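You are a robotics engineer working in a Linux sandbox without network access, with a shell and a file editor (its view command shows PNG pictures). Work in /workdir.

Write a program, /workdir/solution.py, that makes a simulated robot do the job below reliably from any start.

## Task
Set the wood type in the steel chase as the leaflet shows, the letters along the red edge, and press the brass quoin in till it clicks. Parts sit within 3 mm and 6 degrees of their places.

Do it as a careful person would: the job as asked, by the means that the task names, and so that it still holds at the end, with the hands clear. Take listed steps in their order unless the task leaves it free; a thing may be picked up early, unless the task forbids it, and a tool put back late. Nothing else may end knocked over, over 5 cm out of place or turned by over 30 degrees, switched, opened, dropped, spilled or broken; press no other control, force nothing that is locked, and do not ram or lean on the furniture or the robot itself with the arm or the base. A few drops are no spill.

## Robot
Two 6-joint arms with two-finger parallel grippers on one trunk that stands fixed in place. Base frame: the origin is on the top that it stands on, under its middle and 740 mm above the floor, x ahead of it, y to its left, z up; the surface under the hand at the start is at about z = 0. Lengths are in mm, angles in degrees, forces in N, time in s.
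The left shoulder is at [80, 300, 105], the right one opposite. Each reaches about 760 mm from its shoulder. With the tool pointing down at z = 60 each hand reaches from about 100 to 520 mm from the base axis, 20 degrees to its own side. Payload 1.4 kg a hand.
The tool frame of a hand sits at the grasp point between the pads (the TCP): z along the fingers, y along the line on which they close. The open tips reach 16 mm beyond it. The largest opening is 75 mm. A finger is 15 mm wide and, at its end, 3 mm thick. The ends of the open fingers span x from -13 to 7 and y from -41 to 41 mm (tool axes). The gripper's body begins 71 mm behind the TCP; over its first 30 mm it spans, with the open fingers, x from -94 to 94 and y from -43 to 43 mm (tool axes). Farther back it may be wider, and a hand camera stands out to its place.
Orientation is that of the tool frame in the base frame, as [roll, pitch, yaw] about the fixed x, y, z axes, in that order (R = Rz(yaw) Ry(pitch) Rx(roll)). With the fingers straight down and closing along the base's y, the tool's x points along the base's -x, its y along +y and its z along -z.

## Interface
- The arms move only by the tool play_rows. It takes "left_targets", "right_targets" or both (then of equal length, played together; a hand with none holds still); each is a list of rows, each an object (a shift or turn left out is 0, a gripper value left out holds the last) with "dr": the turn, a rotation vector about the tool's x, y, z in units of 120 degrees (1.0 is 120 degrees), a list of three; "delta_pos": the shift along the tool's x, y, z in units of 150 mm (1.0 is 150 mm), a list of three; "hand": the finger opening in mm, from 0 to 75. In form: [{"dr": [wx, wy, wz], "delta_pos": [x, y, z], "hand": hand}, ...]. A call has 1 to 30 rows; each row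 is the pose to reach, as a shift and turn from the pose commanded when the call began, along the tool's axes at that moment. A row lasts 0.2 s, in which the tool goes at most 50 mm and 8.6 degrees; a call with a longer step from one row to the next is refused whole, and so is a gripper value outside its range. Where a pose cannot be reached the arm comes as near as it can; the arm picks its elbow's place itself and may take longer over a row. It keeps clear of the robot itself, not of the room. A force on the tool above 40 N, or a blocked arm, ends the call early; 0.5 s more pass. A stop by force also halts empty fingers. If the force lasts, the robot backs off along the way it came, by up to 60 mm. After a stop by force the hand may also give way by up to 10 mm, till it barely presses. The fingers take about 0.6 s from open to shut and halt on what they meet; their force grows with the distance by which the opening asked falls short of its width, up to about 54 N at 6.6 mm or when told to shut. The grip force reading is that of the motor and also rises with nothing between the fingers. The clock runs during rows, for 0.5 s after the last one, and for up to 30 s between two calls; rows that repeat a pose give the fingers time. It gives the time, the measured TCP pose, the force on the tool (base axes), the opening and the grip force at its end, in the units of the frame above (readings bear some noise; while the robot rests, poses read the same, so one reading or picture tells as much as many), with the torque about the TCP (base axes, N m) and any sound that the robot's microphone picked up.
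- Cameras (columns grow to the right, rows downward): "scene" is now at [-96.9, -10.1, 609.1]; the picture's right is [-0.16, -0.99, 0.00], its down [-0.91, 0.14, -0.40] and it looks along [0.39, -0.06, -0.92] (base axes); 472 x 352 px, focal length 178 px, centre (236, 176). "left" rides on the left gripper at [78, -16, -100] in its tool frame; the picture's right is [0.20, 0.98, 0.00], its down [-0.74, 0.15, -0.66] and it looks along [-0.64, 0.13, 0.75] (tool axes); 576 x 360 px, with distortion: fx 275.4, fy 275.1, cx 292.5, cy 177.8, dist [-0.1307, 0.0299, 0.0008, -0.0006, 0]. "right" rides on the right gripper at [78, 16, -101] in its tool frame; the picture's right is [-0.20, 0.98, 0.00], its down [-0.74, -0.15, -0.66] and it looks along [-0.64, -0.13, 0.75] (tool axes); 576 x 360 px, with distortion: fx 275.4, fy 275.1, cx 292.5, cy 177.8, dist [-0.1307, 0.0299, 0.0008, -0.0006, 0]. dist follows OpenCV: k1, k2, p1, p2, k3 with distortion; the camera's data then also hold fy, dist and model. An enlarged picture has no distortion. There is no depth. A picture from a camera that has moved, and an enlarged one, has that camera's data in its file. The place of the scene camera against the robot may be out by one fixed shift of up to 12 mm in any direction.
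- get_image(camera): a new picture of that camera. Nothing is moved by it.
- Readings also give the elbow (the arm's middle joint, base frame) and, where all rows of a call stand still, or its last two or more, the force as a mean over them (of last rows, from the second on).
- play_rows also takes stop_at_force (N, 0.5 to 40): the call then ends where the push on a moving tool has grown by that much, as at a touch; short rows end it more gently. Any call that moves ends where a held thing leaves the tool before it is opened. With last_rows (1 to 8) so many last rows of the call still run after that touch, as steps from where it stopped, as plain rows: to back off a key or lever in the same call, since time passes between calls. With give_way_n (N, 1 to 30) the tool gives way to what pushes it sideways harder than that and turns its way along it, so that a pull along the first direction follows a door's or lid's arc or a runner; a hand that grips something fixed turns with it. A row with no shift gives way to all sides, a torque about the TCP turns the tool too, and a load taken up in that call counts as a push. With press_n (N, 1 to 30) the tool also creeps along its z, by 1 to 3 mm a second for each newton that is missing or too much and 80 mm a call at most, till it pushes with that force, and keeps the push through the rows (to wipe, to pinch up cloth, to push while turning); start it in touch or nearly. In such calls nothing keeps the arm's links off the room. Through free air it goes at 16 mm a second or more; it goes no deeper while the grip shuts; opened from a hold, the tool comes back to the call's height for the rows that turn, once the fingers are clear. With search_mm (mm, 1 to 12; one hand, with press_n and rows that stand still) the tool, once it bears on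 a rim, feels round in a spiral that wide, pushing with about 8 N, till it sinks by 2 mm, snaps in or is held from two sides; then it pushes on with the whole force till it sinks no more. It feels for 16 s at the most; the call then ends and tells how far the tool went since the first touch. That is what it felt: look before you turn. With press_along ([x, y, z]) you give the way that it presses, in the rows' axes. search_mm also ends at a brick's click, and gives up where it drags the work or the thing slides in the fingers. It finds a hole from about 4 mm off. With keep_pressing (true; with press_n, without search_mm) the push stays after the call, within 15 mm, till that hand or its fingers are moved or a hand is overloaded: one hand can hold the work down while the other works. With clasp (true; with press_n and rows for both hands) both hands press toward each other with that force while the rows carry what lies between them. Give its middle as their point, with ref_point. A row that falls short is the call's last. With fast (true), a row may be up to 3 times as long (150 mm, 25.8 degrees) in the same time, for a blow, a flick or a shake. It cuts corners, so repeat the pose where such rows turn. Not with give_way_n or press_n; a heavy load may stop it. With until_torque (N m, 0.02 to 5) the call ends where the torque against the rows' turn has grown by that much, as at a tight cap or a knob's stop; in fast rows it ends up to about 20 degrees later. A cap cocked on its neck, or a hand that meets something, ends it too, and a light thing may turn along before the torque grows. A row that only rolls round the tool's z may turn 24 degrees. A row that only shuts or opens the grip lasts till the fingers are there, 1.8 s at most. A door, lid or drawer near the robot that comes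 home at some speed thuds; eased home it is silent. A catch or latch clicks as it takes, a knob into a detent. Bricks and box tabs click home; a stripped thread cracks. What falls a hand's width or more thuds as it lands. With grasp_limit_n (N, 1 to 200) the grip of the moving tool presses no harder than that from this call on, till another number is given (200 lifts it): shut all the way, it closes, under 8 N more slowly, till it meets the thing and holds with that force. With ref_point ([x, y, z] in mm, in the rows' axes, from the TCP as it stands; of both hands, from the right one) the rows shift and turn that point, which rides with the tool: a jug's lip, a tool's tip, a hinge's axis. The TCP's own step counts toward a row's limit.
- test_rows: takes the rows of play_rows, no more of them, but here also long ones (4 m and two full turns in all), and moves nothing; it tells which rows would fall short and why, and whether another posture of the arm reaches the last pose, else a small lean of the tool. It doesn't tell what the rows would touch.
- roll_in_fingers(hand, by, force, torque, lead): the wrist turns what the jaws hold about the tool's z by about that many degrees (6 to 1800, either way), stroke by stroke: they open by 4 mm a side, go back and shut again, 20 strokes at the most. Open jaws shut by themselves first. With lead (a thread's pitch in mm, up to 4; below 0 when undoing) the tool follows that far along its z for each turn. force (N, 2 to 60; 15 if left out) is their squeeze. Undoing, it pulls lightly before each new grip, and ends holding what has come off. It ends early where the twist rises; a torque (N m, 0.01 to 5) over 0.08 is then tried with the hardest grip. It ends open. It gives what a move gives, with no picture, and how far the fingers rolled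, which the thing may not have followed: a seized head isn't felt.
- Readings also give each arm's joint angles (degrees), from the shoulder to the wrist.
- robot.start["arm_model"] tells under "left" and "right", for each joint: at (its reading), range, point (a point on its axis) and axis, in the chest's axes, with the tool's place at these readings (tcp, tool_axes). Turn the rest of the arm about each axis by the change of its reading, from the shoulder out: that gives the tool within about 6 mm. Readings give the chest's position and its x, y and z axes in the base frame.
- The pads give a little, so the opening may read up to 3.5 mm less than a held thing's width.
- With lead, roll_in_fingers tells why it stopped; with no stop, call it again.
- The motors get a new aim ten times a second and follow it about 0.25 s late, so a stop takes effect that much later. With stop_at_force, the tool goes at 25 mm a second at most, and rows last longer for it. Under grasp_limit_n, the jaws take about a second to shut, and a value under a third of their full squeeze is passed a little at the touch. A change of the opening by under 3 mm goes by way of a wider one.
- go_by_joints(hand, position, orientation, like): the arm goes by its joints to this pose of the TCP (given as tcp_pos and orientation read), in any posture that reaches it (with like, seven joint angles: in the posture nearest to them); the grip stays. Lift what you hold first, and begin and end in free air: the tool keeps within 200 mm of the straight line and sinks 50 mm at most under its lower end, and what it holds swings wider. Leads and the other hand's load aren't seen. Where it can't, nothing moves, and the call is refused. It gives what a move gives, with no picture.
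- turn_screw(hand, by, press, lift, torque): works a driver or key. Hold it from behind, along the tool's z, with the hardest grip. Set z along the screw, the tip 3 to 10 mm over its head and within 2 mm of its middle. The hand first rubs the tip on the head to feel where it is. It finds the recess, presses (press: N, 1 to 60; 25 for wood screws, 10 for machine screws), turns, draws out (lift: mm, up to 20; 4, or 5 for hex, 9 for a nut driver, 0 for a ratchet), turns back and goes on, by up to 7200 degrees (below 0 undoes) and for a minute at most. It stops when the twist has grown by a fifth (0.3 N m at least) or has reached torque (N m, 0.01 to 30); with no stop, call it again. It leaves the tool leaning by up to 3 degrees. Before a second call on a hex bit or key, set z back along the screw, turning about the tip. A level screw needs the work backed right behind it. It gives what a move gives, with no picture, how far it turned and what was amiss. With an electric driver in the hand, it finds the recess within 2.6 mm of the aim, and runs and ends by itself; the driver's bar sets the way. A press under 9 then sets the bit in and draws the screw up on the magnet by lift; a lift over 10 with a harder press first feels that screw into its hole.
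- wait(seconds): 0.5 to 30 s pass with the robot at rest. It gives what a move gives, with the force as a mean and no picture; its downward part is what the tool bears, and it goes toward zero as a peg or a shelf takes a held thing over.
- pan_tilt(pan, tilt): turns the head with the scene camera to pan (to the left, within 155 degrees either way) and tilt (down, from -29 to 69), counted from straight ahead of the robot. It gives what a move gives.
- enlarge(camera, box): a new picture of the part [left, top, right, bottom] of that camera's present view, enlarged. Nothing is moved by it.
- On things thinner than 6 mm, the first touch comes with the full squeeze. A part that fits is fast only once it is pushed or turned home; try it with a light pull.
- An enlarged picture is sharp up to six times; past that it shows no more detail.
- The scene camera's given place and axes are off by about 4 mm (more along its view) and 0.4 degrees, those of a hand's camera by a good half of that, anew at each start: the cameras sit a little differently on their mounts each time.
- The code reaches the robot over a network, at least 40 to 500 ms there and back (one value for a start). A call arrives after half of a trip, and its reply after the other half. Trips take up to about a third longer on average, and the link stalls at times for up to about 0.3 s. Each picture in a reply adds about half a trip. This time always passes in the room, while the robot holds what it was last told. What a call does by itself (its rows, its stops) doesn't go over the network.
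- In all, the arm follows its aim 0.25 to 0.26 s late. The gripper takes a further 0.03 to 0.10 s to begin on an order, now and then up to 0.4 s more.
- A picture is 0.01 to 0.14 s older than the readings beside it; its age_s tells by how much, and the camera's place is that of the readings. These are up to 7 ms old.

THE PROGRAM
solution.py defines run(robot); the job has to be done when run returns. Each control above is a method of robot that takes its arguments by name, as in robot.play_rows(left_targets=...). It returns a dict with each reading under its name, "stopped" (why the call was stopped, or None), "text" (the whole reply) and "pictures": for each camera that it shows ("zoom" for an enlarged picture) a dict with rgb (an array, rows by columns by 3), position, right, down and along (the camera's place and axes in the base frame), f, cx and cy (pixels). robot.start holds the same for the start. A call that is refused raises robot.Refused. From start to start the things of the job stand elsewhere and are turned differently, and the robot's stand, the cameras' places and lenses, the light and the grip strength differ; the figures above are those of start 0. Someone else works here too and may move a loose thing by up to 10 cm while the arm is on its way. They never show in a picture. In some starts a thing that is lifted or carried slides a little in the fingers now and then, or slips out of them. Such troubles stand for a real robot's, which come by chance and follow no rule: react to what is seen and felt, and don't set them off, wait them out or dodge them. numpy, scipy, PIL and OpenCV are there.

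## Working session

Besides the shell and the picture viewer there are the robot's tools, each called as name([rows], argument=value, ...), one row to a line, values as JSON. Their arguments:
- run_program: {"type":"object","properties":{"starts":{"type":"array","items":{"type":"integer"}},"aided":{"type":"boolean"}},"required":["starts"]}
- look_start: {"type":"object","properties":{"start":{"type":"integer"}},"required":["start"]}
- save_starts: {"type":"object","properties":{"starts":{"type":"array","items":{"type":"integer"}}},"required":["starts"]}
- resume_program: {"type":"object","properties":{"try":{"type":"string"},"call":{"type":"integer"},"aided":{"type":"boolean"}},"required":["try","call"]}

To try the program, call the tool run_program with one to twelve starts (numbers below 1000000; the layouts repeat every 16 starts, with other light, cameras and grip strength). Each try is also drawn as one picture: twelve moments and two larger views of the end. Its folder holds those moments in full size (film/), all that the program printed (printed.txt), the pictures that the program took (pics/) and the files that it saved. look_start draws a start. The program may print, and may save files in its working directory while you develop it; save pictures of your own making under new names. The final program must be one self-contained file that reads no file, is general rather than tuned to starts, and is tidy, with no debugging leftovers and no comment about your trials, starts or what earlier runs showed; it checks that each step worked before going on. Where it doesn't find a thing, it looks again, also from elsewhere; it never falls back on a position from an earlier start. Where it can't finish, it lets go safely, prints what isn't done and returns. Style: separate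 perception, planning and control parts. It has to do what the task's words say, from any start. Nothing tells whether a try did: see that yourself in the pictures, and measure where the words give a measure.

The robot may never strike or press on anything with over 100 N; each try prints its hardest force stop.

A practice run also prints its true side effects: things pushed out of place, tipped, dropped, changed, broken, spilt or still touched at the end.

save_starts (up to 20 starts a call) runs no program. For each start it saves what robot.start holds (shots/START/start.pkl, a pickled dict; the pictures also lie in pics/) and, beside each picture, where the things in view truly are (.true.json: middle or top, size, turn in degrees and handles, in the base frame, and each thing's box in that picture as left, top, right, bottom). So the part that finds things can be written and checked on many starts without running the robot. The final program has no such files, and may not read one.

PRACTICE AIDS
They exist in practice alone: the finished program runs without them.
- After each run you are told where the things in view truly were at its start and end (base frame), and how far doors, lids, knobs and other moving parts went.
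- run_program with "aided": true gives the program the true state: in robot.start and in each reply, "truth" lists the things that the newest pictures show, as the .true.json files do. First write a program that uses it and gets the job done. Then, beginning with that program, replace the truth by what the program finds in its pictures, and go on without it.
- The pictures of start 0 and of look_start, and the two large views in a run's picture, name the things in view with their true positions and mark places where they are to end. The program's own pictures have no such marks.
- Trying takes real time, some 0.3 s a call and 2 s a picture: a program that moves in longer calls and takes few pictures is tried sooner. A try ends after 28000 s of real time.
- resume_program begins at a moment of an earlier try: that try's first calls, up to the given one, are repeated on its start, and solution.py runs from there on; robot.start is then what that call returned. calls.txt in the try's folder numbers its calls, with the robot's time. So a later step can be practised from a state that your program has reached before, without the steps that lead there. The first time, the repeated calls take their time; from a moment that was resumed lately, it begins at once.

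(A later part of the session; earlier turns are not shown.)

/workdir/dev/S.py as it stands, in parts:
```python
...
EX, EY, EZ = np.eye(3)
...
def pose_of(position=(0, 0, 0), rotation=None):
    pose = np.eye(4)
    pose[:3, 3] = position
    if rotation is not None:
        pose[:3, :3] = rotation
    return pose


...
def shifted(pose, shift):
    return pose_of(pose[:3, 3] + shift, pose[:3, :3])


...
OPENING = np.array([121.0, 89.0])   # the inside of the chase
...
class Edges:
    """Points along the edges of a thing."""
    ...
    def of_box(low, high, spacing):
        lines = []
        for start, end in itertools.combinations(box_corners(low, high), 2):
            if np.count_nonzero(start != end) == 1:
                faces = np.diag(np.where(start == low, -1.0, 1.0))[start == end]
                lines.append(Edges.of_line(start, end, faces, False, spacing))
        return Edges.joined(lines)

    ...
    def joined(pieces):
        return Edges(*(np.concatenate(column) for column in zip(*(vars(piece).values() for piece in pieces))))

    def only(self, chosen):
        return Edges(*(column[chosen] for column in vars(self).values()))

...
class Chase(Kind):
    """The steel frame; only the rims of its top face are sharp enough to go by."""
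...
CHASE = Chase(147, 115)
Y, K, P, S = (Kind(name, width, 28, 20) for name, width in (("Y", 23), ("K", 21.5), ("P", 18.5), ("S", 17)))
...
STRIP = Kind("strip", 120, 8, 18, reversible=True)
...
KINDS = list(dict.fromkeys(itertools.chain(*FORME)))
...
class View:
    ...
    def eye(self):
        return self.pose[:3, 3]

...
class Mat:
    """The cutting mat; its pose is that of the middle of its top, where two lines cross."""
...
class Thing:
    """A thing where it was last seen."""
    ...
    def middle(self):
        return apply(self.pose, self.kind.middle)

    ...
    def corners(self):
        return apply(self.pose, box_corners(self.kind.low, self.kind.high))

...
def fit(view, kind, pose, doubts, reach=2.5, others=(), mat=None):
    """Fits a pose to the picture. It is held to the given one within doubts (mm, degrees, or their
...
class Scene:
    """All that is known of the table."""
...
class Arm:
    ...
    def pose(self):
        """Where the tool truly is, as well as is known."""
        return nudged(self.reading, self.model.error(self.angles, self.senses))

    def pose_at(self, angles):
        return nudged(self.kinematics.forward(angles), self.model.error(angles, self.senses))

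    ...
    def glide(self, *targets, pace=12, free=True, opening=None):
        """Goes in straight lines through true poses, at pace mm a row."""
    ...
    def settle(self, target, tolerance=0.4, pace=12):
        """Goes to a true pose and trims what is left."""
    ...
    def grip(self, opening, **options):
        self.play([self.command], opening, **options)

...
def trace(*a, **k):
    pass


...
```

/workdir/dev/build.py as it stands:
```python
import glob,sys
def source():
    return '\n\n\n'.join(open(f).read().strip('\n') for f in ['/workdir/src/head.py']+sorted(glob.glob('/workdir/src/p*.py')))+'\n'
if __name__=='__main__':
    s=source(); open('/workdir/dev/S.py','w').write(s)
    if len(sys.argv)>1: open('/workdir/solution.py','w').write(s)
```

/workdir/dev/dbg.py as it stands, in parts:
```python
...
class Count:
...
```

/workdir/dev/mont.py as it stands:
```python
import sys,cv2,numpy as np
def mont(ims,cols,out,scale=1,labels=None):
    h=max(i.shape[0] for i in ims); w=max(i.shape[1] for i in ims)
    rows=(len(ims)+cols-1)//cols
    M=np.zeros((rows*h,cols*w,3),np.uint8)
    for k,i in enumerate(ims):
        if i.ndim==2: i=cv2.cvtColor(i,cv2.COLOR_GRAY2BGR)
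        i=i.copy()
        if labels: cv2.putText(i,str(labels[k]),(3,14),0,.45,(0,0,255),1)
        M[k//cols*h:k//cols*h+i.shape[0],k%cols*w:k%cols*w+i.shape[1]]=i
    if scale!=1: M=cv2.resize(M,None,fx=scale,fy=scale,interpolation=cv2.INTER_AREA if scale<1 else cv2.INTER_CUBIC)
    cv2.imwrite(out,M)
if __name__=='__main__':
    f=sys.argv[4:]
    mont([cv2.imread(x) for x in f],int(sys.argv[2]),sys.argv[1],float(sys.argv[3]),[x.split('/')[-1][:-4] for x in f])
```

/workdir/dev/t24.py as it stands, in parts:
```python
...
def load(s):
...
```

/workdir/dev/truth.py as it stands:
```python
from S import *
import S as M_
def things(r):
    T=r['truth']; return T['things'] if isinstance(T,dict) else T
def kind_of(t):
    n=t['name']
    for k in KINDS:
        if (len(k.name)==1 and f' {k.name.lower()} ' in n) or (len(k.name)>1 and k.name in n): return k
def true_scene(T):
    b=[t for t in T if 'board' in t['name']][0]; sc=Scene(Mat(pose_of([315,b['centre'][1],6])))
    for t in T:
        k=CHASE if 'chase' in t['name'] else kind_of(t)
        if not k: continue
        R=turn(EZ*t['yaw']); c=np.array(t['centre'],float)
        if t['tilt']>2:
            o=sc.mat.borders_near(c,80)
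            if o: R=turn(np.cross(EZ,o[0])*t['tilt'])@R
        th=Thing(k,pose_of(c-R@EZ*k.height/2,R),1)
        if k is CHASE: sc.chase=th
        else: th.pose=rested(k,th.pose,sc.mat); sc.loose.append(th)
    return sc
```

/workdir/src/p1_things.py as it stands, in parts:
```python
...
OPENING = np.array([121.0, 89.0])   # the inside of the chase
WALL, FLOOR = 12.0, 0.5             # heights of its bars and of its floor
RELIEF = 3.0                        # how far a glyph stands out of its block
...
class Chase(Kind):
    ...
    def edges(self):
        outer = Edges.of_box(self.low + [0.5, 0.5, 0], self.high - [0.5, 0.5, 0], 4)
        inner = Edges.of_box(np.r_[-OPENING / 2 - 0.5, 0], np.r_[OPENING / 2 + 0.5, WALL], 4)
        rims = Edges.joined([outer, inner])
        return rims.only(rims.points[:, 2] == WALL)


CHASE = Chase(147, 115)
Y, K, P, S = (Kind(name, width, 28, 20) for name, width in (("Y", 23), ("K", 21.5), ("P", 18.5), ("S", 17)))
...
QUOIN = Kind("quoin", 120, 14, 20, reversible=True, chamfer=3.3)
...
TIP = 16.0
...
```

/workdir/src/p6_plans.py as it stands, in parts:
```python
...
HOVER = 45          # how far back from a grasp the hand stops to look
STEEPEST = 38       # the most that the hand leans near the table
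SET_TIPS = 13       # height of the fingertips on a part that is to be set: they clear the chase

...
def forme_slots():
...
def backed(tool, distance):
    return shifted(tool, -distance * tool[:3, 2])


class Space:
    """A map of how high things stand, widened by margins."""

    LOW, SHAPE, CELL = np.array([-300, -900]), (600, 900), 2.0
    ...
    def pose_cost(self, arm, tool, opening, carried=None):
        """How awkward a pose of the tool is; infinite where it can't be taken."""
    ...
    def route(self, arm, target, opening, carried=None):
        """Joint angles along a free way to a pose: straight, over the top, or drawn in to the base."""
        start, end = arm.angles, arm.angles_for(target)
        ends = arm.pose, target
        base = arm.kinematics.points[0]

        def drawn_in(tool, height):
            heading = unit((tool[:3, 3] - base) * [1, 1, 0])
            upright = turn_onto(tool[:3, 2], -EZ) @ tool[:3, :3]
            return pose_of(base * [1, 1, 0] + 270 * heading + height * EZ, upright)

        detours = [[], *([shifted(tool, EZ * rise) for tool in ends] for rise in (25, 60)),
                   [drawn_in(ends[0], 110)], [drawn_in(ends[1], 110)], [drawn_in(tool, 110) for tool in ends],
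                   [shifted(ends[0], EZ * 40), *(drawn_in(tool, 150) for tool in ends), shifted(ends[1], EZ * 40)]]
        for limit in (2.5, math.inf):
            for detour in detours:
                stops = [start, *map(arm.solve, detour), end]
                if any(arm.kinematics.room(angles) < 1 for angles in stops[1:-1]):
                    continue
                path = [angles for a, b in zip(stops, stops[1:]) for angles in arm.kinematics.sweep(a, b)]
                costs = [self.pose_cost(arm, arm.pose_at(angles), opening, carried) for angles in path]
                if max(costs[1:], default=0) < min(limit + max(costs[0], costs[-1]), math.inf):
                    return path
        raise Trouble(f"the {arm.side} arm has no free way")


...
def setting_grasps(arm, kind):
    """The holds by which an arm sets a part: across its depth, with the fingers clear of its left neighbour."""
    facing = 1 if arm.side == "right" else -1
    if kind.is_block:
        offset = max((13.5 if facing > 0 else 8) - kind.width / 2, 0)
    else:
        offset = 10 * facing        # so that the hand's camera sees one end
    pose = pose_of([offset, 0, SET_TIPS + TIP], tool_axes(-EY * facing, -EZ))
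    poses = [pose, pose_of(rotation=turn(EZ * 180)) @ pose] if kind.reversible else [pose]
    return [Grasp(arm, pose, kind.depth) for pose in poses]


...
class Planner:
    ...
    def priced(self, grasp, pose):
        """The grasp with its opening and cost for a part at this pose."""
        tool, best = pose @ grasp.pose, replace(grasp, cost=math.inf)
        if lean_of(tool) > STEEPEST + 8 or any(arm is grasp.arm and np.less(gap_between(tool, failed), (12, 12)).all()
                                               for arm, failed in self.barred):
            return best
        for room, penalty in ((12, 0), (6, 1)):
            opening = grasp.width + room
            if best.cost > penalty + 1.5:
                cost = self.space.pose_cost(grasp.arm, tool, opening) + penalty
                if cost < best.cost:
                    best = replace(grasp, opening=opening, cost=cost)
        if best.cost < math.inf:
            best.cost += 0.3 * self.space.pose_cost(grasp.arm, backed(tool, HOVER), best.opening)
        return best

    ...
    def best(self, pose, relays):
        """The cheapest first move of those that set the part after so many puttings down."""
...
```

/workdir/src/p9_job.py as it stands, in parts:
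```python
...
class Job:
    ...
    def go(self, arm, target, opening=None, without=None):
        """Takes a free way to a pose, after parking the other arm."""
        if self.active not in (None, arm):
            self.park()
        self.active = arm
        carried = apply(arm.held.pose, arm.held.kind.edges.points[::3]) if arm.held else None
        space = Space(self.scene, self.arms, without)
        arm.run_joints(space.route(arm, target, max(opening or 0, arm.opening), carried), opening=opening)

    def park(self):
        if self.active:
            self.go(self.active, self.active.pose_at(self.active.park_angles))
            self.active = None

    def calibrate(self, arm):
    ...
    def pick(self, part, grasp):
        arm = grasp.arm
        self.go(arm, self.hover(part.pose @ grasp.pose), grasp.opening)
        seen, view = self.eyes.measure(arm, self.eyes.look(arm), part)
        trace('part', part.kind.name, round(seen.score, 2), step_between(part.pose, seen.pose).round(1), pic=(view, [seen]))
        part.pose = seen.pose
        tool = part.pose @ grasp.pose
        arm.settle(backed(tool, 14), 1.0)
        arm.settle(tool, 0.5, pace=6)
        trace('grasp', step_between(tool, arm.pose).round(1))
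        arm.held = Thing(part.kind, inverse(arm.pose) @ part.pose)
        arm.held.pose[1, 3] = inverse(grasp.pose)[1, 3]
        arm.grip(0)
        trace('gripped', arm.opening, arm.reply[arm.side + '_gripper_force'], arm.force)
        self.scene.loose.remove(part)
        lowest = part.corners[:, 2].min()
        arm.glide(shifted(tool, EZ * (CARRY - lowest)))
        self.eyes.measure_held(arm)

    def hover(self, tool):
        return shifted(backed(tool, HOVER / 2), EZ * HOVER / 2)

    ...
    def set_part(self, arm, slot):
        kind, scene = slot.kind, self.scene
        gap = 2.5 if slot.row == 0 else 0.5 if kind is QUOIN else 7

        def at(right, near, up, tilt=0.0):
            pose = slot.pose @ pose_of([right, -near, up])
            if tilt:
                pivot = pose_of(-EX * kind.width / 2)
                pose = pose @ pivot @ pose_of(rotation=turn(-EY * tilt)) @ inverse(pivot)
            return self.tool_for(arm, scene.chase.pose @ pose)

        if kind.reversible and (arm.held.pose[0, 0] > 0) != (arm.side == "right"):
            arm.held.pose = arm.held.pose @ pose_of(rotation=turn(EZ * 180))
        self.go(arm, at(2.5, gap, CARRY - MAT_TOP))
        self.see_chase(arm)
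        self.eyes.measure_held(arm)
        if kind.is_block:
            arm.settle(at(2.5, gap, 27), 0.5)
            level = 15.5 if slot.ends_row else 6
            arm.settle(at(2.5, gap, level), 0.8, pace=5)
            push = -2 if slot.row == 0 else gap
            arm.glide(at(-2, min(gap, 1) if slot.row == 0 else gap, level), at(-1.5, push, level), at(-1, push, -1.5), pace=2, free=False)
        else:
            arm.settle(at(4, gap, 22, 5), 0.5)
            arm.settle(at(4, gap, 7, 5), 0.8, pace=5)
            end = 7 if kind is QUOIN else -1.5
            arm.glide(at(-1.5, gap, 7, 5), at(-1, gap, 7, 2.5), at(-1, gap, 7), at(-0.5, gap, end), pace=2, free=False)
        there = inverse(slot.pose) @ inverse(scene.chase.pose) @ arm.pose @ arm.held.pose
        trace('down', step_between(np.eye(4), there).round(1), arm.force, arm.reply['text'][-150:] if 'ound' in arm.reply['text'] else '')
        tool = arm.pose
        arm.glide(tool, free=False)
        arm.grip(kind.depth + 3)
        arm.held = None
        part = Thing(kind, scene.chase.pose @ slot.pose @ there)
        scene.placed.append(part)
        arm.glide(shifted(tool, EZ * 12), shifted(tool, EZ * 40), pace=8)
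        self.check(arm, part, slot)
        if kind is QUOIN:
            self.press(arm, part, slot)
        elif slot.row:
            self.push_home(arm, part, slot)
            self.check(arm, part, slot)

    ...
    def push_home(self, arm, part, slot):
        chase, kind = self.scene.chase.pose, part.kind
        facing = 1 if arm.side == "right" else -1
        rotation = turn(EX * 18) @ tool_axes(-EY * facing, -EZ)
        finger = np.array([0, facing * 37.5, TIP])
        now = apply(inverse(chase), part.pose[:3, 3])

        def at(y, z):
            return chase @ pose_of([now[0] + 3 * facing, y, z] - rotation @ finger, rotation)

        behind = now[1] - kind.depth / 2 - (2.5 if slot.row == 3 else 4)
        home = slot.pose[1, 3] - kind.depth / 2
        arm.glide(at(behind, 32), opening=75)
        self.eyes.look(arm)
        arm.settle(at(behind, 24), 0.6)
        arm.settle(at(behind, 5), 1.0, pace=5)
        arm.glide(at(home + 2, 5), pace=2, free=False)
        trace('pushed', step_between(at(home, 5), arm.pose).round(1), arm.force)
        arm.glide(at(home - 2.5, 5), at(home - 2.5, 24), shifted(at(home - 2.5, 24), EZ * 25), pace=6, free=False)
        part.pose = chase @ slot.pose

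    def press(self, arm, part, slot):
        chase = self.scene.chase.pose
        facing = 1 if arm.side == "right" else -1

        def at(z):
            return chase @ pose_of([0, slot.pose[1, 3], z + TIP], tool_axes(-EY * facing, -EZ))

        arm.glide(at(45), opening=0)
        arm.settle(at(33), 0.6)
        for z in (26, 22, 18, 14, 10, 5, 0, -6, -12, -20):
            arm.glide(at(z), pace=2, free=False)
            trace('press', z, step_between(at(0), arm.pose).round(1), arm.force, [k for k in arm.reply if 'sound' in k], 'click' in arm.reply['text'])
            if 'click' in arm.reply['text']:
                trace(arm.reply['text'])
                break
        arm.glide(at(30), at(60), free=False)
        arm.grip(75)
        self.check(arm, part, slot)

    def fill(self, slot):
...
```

View /workdir/runs/013_start3/film.png

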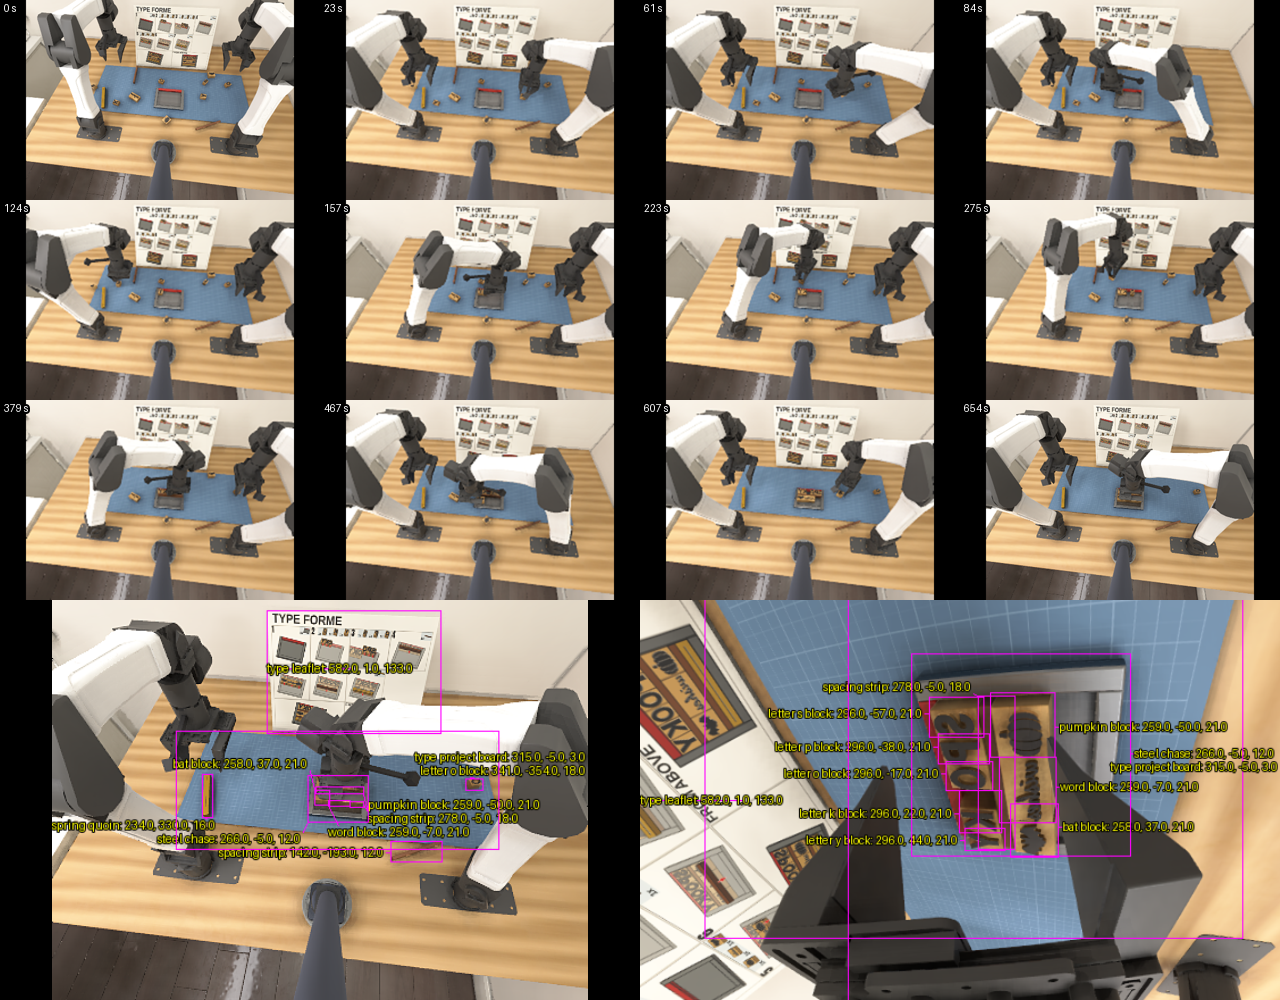

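```bash
cd /workdir/runs/013_start3; ls film | head -20; tail -22 trace.txt | cut -c1-120; python3 - <<'E'
import sys,cv2,glob
sys.path.insert(0,'/workdir/dev')
from mont import mont
F=sorted(glob.glob('film/*'))
ims=[cv2.resize(cv2.imread(F[i])[20:260,60:444],(576,360),interpolation=cv2.INTER_CUBIC) for i in (4,8,11)]+[cv2.imread(f'dbg/{i:03d}.jpg') for i in (7,15,21,44,48,56)]
mont(ims,3,'/workdir/pics/a.png',1)
E
```

```text
00_0s.png
01_23s.png
02_61s.png
03_84s.png
04_124s.png
05_157s.png
06_223s.png
07_275s.png
08_379s.png
09_467s.png
10_607s.png
11_654s.png
[428] look right [ 0.1 -0.3  0.2] True 
[436] look right [ 0. -0. -0.] True 
[437] put pumpkin 0.89 [ 1.9  1.7  0.1 -0.  -0.  -0.1] #69
[437] == move pumpkin right True 1.5 
[439] look right [0.  0.1 0.1] True 
[440] part pumpkin 0.91 [ 0.1 -0.1 -0.  -0.  -0.  -0.2] #70
[447] grasp [ 1.4  0.2  0.4 -0.  -0.2 -0.2] 
[448] gripped 28.9 54.7 [-0.3 -0.9  0. ] 
[451] held pumpkin 0.92 [ 0.  -0.2  0.2  0.4 -0.4  0.7] 28.9 #71
[453] look right [0.2 0.4 0. ] True 
[453] chase 0.65 [ 0.57 -1.66  0.    0.   -0.    0.05] #72
[455] held pumpkin 0.88 [-0.3 -0.1 -0.   0.4 -0.8 -0.2] 28.9 #73
[467] down [-2.  -5.2  2.2  0.1  0.2 -0.3] [-0.7  0.8  4.2]  
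[471] look right [ 0.2  0.1 -0.3] True 
[471] chase 0.63 [ 0.45 -0.06  0.   -0.   -0.    0.23] #74
[472] check pumpkin 0.91 [ 0.  -8.3  3.2  0.   0.2 -1.1] #75
[474] look right [0.3 0.2 0.2] True 
[480] pushed [ 0.7 -0.5 -1.2 -0.4  0.4 -0.2] [-1.4 -1.  -1. ] 
[482] look right [ 0.7 -1.  -0. ] True 
[482] chase 0.66 [-0.17 -0.18 -0.    0.    0.   -0.08] #76
[483] check pumpkin 0.89 [-0.3  0.1  3.2  0.4  0.3 -0.3] #77
[483] == move strip right False 7.7 
```

View /workdir/pics/a.png

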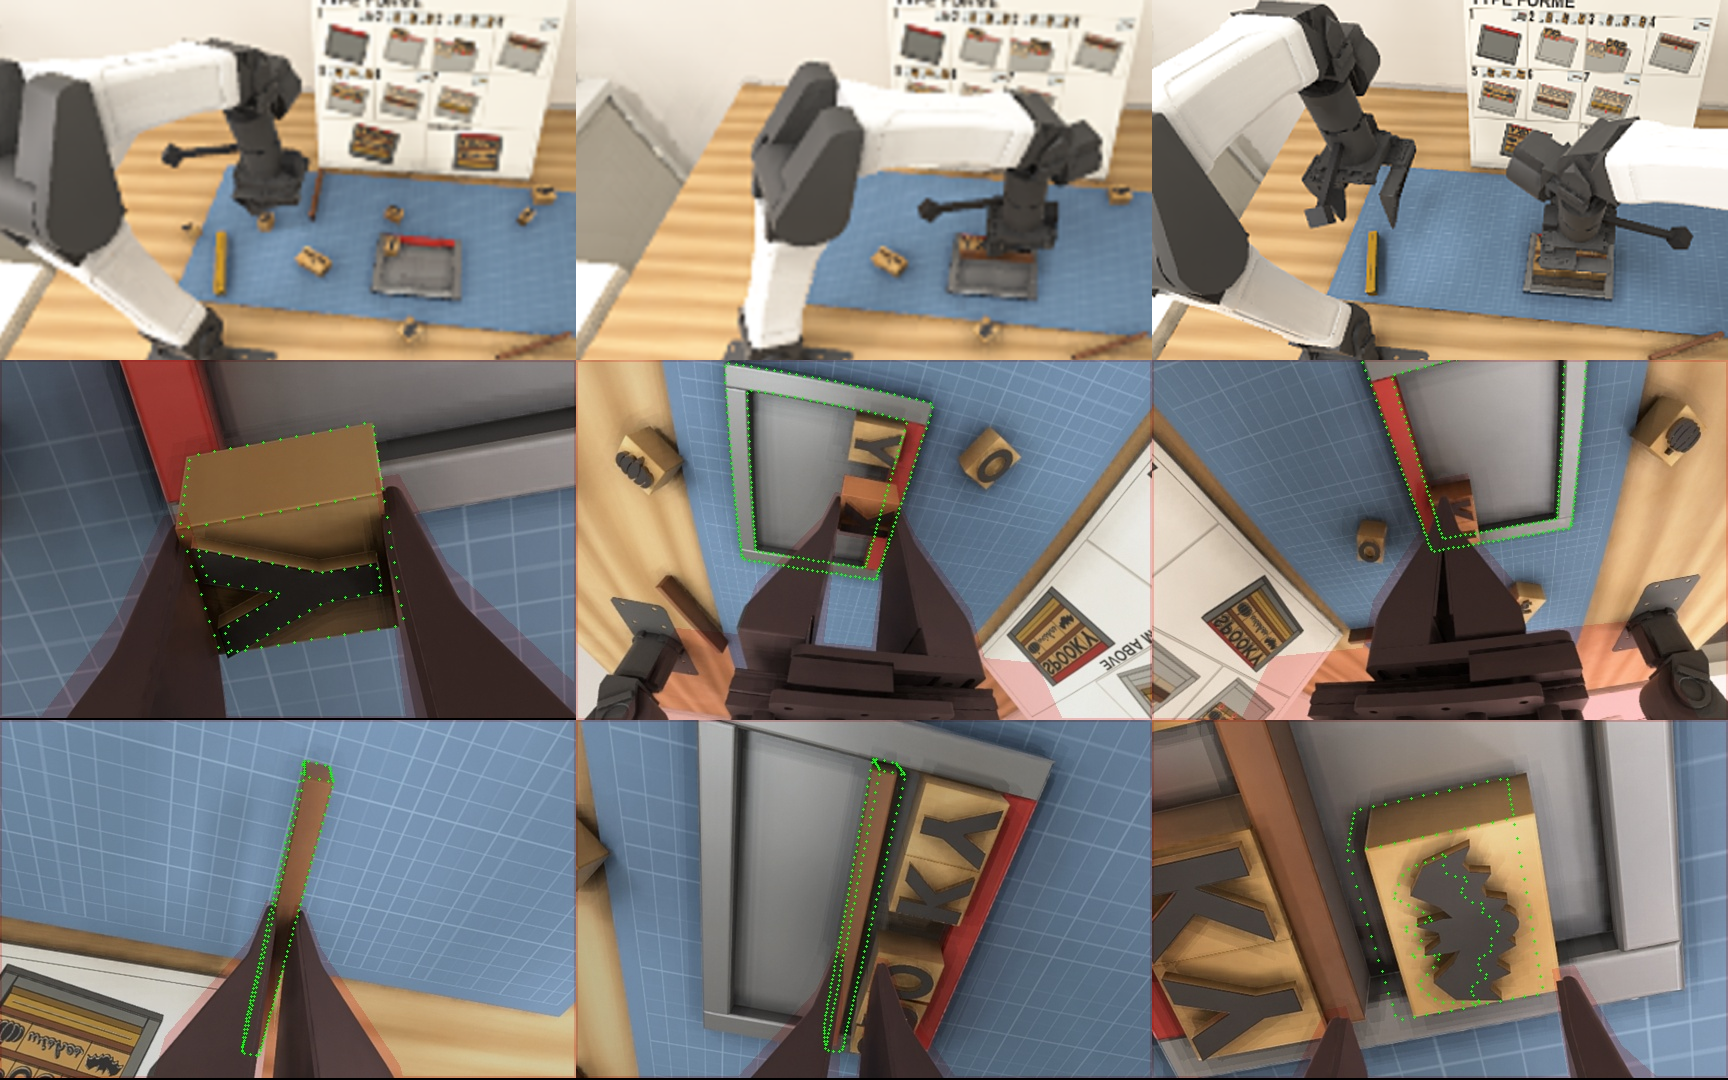

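```bash
cd /workdir/dev
cat > t25.py <<'E'
import pickle,glob
from S import *
import S as M
np.set_printoptions(suppress=True,linewidth=160,precision=2)
KN={k.name:k for k in KINDS+[CHASE]}
V=[]; placed=[]
for f in sorted(glob.glob('/workdir/runs/013_start3/dbg/*.pkl'))[:48]:
    a,v,th=pickle.load(open(f,'rb'))
    if a[0]=='check' and a[2]>.6: placed=placed+[Thing(KN[th[0][0]],th[0][1])]
    if a[0]=='chase': V.append((v,th[0][1],placed))
for o,i,z in ((.5,.5,12),(0,0,11),(0,0,11.3),(.25,.25,11.3),(0,0.4,11.2),(0.3,0,11.2),(0,0,10.5)):
    K=Chase(147,115)
    outer = Edges.of_box(K.low + [o,o, 0], K.high - [o,o, 12-z], 4); inner = Edges.of_box(np.r_[-OPENING / 2 - i, 0], np.r_[OPENING / 2 + i, z], 4)
    r=Edges.joined([outer,inner]); K.edges=r.only(np.abs(r.points[:,2]-z)<1e-6); M.CHASE=K
    R=[fit(v,K,p,[3,3,.01,.01,.01,3],2,pl) for v,p,pl in V]; P=np.array([r.pose[:2,3] for r in R]); side=np.array([v.eye[1]>p[1,3] for v,p,_ in V])
    print(o,i,z,np.mean([r.score for r in R]).round(3),P[side].mean(0),P[~side].mean(0),P[side].std(0),P[~side].std(0))
E
python3 t25.py
```

```text
0.5 0.5 12 0.709 [265.76  -4.13] [265.74  -5.54] [0.12 0.12] [0.1  0.12]
0 0 11 0.683 [265.56  -4.61] [265.44  -4.89] [0.07 0.56] [0.07 0.08]
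0 0 11.3 0.69 [265.5   -4.47] [265.47  -5.09] [0.09 0.51] [0.04 0.12]
0.25 0.25 11.3 0.707 [265.61  -4.47] [265.54  -5.19] [0.09 0.28] [0.1  0.12]
0 0.4 11.2 0.718 [265.58  -4.42] [265.56  -5.14] [0.06 0.23] [0.06 0.14]
0.3 0 11.2 0.681 [265.55  -4.76] [265.23  -5.03] [0.11 0.17] [0.12 0.21]
0 0 10.5 0.677 [265.56  -5.21] [265.08  -4.59] [0.07 0.12] [0.22 0.16]
```

```bash
cd /workdir; python3 - <<'E'
p='/workdir/src/p1_things.py'; s=open(p).read()
s=s.replace("WALL, FLOOR = 12.0, 0.5 ","WALL, FLOOR = 12.0, 3.0 ")
a=s.index("        outer = Edges.of_box(self.low + [0.5"); b=s.index("CHASE = Chase(")
s=s[:a]+'''        height = WALL - 1.2     # below their bevels
        rims = Edges.joined([Edges.of_box(np.r_[-half, 0], np.r_[half, height], 4)
                             for half in (self.high[:2], OPENING / 2 + 0.4)])
        return rims.only(rims.points[:, 2] == height)


'''+s[b:]
open(p,'w').write(s)
p='/workdir/src/p6_plans.py'; s=open(p).read()
s=s.replace("SET_TIPS = 13 ","SET_TIPS = 11 ")
s=s.replace("costs = [self.pose_cost(arm, arm.pose_at(angles), opening, carried) for angles in path]",
"costs = [self.pose_cost(arm, arm.pose_at(angles), opening if row > 2 else max(opening, arm.opening), carried)\n                         for row, angles in enumerate(path)]")
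s=s.replace('''    return shifted(tool, -distance * tool[:3, 2])
''','''    return shifted(tool, -distance * tool[:3, 2])


def hover_over(tool):
    return shifted(backed(tool, HOVER / 2), EZ * HOVER / 2)
''').replace("backed(tool, HOVER), best.opening","hover_over(tool), best.opening")
open(p,'w').write(s)
p='/workdir/src/p9_job.py'; s=open(p).read()
s=s.replace("max(opening or 0, arm.opening), carried)","arm.opening if opening is None else opening, carried)").replace("self.hover(","hover_over(")
s=s.replace("else 0.5 if kind is QUOIN else 7","else 0.5 if kind is QUOIN else 8.5").replace("level = 15.5 if","level = 13 if").replace("at(2.5, gap, 27)","at(2.5, gap, 26)")
s=s.replace("at(4, gap, 7, 5), 0.8","at(4, gap, 4.5, 5), 0.8").replace("end = 7 if kind is QUOIN","end = 8 if kind is QUOIN").replace("at(-1.5, gap, 7, 5), at(-1, gap, 7, 2.5), at(-1, gap, 7), at(-0.5, gap, end)","at(-1.5, gap, 4.5, 5), at(-1, gap, 4.5, 2.5), at(-1, gap, 4.5), at(-0.5, gap, min(end, 4.5))")
s=s.replace("arm.grip(kind.depth + 3)","arm.grip(kind.depth + 7)").replace("arm.glide(shifted(tool, EZ * 12), shifted(tool, EZ * 40), pace=8)","arm.glide(shifted(tool, EZ * 40), pace=20)")
s=s.replace("at(behind, 5)","at(behind, 7.5)").replace("at(home + 2, 5)","at(home + 1.5, 7.5)").replace("at(home, 5)","at(home, 7.5)").replace("at(home - 2.5, 5)","at(home - 2.5, 7.5)").replace(", 24)",", 27)").replace("at(behind, 32)","at(behind, 36)")
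s=s.replace("arm.glide(at(45), opening=0)","arm.glide(at(48), opening=0)").replace("arm.settle(at(33), 0.6)","arm.settle(at(35), 0.6)").replace("(26, 22, 18","(29, 26, 22, 18")
open(p,'w').write(s)
p='/workdir/src/p6_plans.py'; s=open(p).read()
s=s.replace("pose = pose_of([offset, 0, SET_TIPS + TIP]","pose = pose_of([offset, 0, SET_TIPS + 4 * (kind is QUOIN) + TIP]")
open(p,'w').write(s)
E
python3 dev/build.py; tail -3 runs/013_start3/calls.txt | cut -c1-200
cat > solution.py <<'E'
import sys,traceback,json
sys.path.insert(0,'/workdir/dev')
from truth import *
from dbg import trace,Count
def run(robot):
    st=dict(robot.start); full=pickle.load(open('/workdir/shots/3/start.pkl','rb'))
    r=robot.wait(seconds=0.5); st.update({k:v for k,v in r.items() if k!='pictures'}); st['arm_model']=full['arm_model']
    st['pictures']={h:robot.get_image(camera=h)['pictures'][h] for h in ('left','right')}
    robot=Count(robot); robot.start=st
    job=Job(robot,Scene(Mat(pose_of([315,-5,6]))))
    sc=true_scene(things(robot.get_image(camera='scene'))); job.scene=job.eyes.scene=sc
    sc.placed=[p for p in sc.loose if norm(p.middle[:2]-sc.chase.middle[:2])<70]
    for p in sc.placed: sc.loose.remove(p); p.pose[2,3]=9
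    try:
        for a in job.arms: job.calibrate(a)
        for slot in forme_slots()[-2:]: job.fill(slot)
        job.park()
    except Exception: traceback.print_exc(file=sys.stdout)
import pickle
E
```

```text
481 653.0 s play_rows
482 653.2 s get_image
483 653.6 s enlarge
```

resume_program(try="runs/013_start3", call=480, aided=true)

```text
start 3: the program ran to its end; ended at 822 s after 123 calls; force stops 0; side effects: ty quoin is still touched; picture: runs/014_start3/film.png
truly, at the start (base frame, mm): letter y block middle [292.0, -177.0, 18.0], turned -9.0 degrees; letter k block middle [211.0, 257.0, 18.0], turned 167.0 degrees; letter o block middle [382.0, -312.0, 18.0], turned -150.0 degrees; letter o block middle [367.0, 46.0, 18.0], turned 156.0 degrees; letter p block middle [296.0, 404.0, 15.0], turned 152.0 degrees; letter s block middle [386.0, -193.0, 18.0], turned -127.0 degrees; bat block middle [442.0, -229.0, 18.0], turned -83.0 degrees; word block middle [252.0, 172.0, 18.0], turned 63.0 degrees; pumpkin block middle [147.0, -1.0, 15.0], turned -41.0 degrees; spacing strip middle [403.0, 197.0, 15.0], turned 2.0 degrees; spacing strip middle [142.0, -193.0, 12.0], turned -67.0 degrees; spring quoin middle [234.0, 330.0, 16.0], turned 16.0 degrees; type project board middle [315.0, -5.0, 3.0], turned -90.0 degrees; steel chase middle [265.0, -5.0, 12.0], turned -90.0 degrees; type leaflet middle [582.0, 1.0, 133.0], turned -89.0 degrees
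truly, at the end (base frame, mm): letter y block middle [299.0, 41.0, 21.0], turned -86.0 degrees; letter k block middle [300.0, 19.0, 21.0], turned -86.0 degrees; letter o block middle [341.0, -354.0, 18.0], turned -164.0 degrees; letter o block middle [303.0, -20.0, 21.0], turned 93.0 degrees; letter p block middle [304.0, -40.0, 21.0], turned -86.0 degrees; letter s block middle [306.0, -59.0, 21.0], turned -86.0 degrees; bat block middle [261.0, 32.0, 21.0], turned -86.0 degrees; word block middle [265.0, -12.0, 21.0], turned -86.0 degrees; pumpkin block middle [266.0, -54.0, 21.0], turned -86.0 degrees; spacing strip middle [283.0, -9.0, 18.0], turned -86.0 degrees; spacing strip middle [142.0, -193.0, 12.0], turned -67.0 degrees; spring quoin middle [234.0, -12.0, 19.0], turned -86.0 degrees; steel chase middle [272.0, -10.0, 12.0], turned -86.0 degrees; type project board middle [315.0, -5.0, 3.0], turned -90.0 degrees; type leaflet middle [582.0, 1.0, 133.0], turned -89.0 degrees
Traceback (most recent call last):
  File "/workdir/dev/S.py", line 1468, in play
    self._take(self.robot.play_rows(**self._rows(batch, opening), **options))
               ~~~~~~~~~~~~~~~~~~~~^^^^^^^^^^^^^^^^^^^^^^^^^^^^^^^^^^^^^^^^^
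  File "/workdir/dev/dbg.py", line 23, in g
    s.n+=1; r=f(**a); s.last=r; return r
              ~^^^^^
Refused: row 1 steps farther than a row can; nothing moved

The above exception was the direct cause of the following exception:

Traceback (most recent call last):
  File "solution.py", line 16, in run
    for slot in forme_slots()[-2:]: job.fill(slot)
                                    ~~~~~~~~^^^^^^
  File "/workdir/dev/S.py", line 1817, in fill
    return self.set_part(move.grasp.arm, slot)
           ~~~~~~~~~~~~~^^^^^^^^^^^^^^^^^^^^^^
  File "/workdir/dev/S.py", line 1757, in set_part
    self.press(arm, part, slot)
    ~~~~~~~~~~^^^^^^^^^^^^^^^^^
  File "/workdir/dev/S.py", line 1806, in press
    arm.glide(at(30), at(60), free=False)
    ~~~~~~~~~^^^^^^^^^^^^^^^^^^^^^^^^^^^^
  File "/workdir/dev/S.py", line 1501, in glide
    self.run_joints(path, free, opening)
    ~~~~~~~~~~~~~~~^^^^^^^^^^^^^^^^^^^^^
  File "/workdir/dev/S.py", line 1484, in run_joints
    stopped = self.play(commands + commands[-1:], opening, **options)
  File "/workdir/dev/S.py", line 1470, in play
    raise Trouble(f"a move was refused: {refusal}") from refusal
S.Trouble: a move was refused: row 1 steps farther than a row can; nothing moved
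```

```bash
cd /workdir/runs/014_start3; cat trace.txt | grep -v look | cut -c1-150; ls dbg | tail -3; python3 - <<'E'
import sys,cv2,glob
sys.path.insert(0,'/workdir/dev')
from mont import mont
F=sorted(glob.glob('dbg/*.jpg'))
mont([cv2.imread(f) for f in F[-12:]],4,'/workdir/pics/a.png',.8,[f[4:7] for f in F[-12:]])
E
```

```text
[14] == move strip right True 2.6 
[17] part strip 0.68 [-1.9 -7.3  9.4 -6.2 -7.9 -0.6] #1
[25] grasp [ 0.7  0.4 -0.1 -0.1  0.   0.1] 
[26] gripped 0.0 42.3 [ 0.5 -0.3  1.1] 
[29] held strip 0.01 [-2.9  1.1  4.1  0.4 -3.9  2. ] 0.0 #2
[31] chase 0.63 [ 0.42  0.36 -0.    0.    0.   -0.05] #3
[33] held strip 0.0 [-0.   0.2  1.1  0.5  4.1  0.3] 0.0 #4
[46] down [  8.4 -12.1 -10.8  -1.1  -2.3   0.1] [0.5 0.1 0.3]  
[50] chase 0.67 [ 0.36 -0.32 -0.    0.    0.    0.14] #5
[51] check strip 0.0 [  8.2 -14.6 -10.9  -0.9  -2.2  -0.2] #6
[66] pushed [ 3.2  5.2 -2.   0.6  0.9 -0.4] [-1.  -1.3 -0.4] 
[68] chase 0.7 [ 0.06 -0.04 -0.    0.    0.   -0.06] #7
[69] check strip 0.01 [-1.  -0.2  0.5 -0.4  0.7 -0.4] #8
[69] == move quoin left True 1.9 
[73] part quoin 0.7 [ 0.6  0.1  0.   0.   0.  -0.2] #9
[80] grasp [ 0.1  0.1  0.4  0.1  0.  -0. ] 
[81] gripped 13.2 54.8 [-0.9 -1.3 -0.9] 
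[84] held quoin 0.68 [ 1.6  0.2  2.3 -0.4 -0.5  0.2] 13.2 #10
[86] chase 0.75 [-0.43  0.45  0.   -0.   -0.   -0.02] #11
[88] held quoin 0.58 [ 0.5  0.1 -0.2 -0.4  0.2  0. ] 13.2 #12
[101] down [-0.1  2.4  5.8  0.6 -0.2 -0.1] [-0.2  1.4 -1.6]  
[105] chase 0.73 [ 0.19 -0.01 -0.   -0.    0.   -0.06] #13
[106] check quoin 0.43 [-2.  -0.8  7.6 -8.7  2.5  0.5] #14
[109] press 29 [-0.5  1.1 28.1  0.3 -0.1  0.3] [ 0.7 -0.6  1.2] [] False 
[110] press 26 [-4.9 -0.9 25.6  0.3  0.4 -0.5] [-0.2  0.   0.2] [] False 
[111] press 22 [-1.2 -2.  23.9  0.  -0.2 -0.2] [ 0.2 -1.5  0.7] [] False 
[112] press 18 [-2.2 -2.8 23.6 -0.2  0.1 -0.3] [-0.8 -2.1  6.2] [] False 
[113] press 14 [-1.5 -1.9 23.3 -0.3 -0.4 -0.2] [-0.6 -1.8  8.3] [] False 
[114] press 10 [-2.9 -2.4 23.1 -0.8 -0.1 -0.3] [-0.3 -0.3  9.2] [] False 
[115] press 5 [-1.5 -1.9 22.8 -0.6 -0.5 -0.2] [-0.9 -1.8 10.7] [] False 
[116] press 0 [-2.7 -2.5 22.4 -0.8 -0.1 -0.3] [-0.6 -1.8 14.4] [] False 
[117] press -6 [-1.7 -1.4 22.2 -1.4 -1.  -0.3] [-1.1 -2.  16.8] [] False 
[118] press -12 [-2.9 -2.1 21.7 -1.6 -0.6 -0.4] [-1.5  0.  19.1] [] False 
[119] press -20 [-1.7 -1.4 21.3 -1.6 -1.2 -0.3] [-2.1 -0.5 22.5] [] False 
013.pkl
014.jpg
014.pkl
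```

View /workdir/pics/a.png

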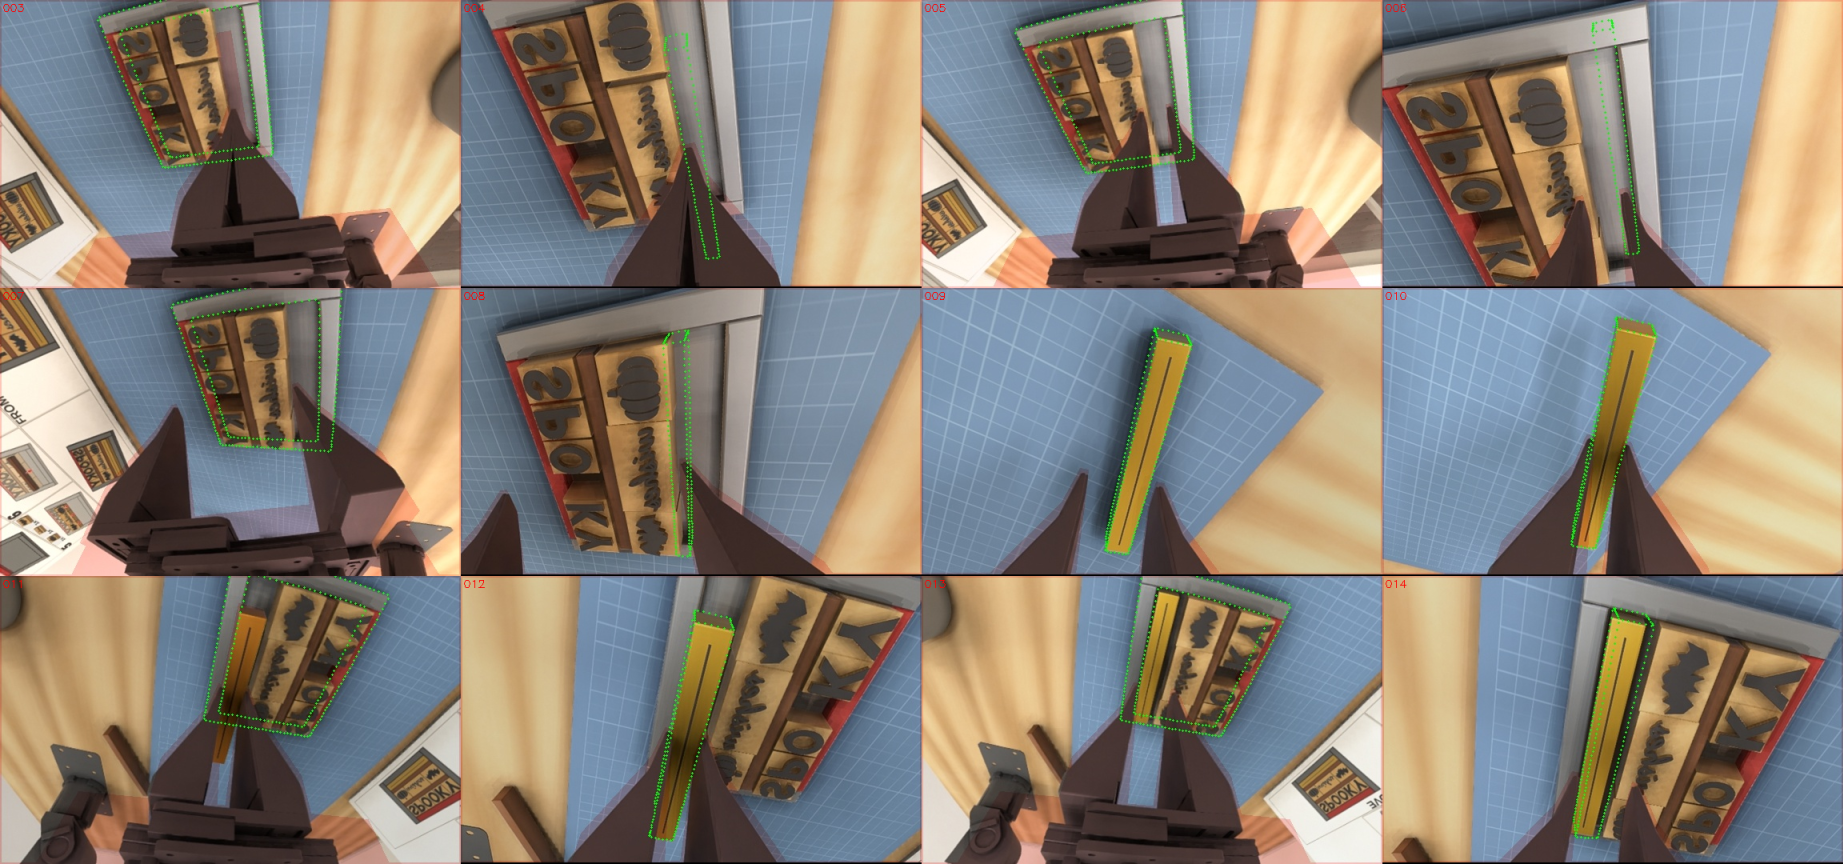

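```bash
cd /workdir/runs/014_start3; python3 - <<'E'
import sys,cv2,glob,pickle
sys.path.insert(0,'/workdir/dev')
from mont import mont
from S import *
a,v,th=pickle.load(open('dbg/001.pkl','rb')); t=Thing(STRIP,th[0][1]); print(t.corners.round(1),t.tilt)
mont([cv2.imread('dbg/001.jpg'),cv2.imread('dbg/002.jpg')],2,'/workdir/pics/a.png',1.4)
import json
for s in range(16):
    T={}
    for f in glob.glob(f'/workdir/shots/{s}/pics/*.true.json'):
        t=json.load(open(f)); t=t['things'] if isinstance(t,dict) else t
        for x in t: T[tuple(x['centre'])]=x
    for t in T.values():
        if t['tilt']>2 and 'leaf' not in t['name']: print(s,t['name'][:12],t['centre'],t['yaw'],t['tilt'],t.get('foot_top_z'),end=' | ')
E
```

```text
[[ 116.  -147.2    0. ]
 [ 111.4 -145.2   17.3]
 [ 123.1 -144.     1.6]
 [ 118.5 -142.1   18.9]
 [ 159.2 -256.6   23.8]
 [ 154.6 -254.6   41. ]
 [ 166.4 -253.4   25.3]
 [ 161.8 -251.5   42.6]] 16.121876894492484
0 letter p blo [158.0, -235.0, 16.0] 141.0 19 [0.0, 32.0] | 1 letter k blo [148.0, -66.0, 14.0] -154.0 18 [0.0, 29.0] | 1 spring quoin [157.0, 65.0, 14.0] -73.0 12 [0.0, 29.0] | 2 letter o blo [158.0, -101.0, 16.0] -49.0 19 [0.0, 33.0] | 2 spacing stri [136.0, -207.0, 13.0] 27.0 4 [0.0, 26.0] | 3 letter p blo [296.0, 404.0, 15.0] 152.0 16 [0.0, 31.0] | 3 pumpkin bloc [147.0, -1.0, 15.0] -41.0 9 [0.0, 30.0] | 3 spacing stri [142.0, -193.0, 12.0] -67.0 7 [0.0, 25.0] | 4 letter o blo [152.0, 106.0, 15.0] 80.0 16 [0.0, 30.0] | 5 letter p blo [151.0, 146.0, 15.0] -82.0 15 [0.0, 30.0] | 6 word block [307.0, 306.0, 16.0] 44.0 9 [0.0, 32.0] | 6 pumpkin bloc [157.0, -297.0, 16.0] -146.0 14 [0.0, 33.0] | 8 bat block [146.0, 43.0, 15.0] 171.0 11 [0.0, 29.0] | 9 letter s blo [143.0, -231.0, 9.0] -142.0 90 [0.0, 17.0] | 9 word block [217.0, 355.0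, 16.0] 34.0 10 [0.0, 32.0] | 9 spring quoin [134.0, 203.0, 14.0] -3.0 4 [0.0, 28.0] | 14 letter k blo [152.0, -207.0, 15.0] -149.0 33 [-1.0, 31.0] | 14 spring quoin [298.0, 217.0, 14.0] -72.0 4 [0.0, 29.0] | 15 letter k blo [160.0, 166.0, 17.0] -41.0 22 [-1.0, 34.0] | 
```

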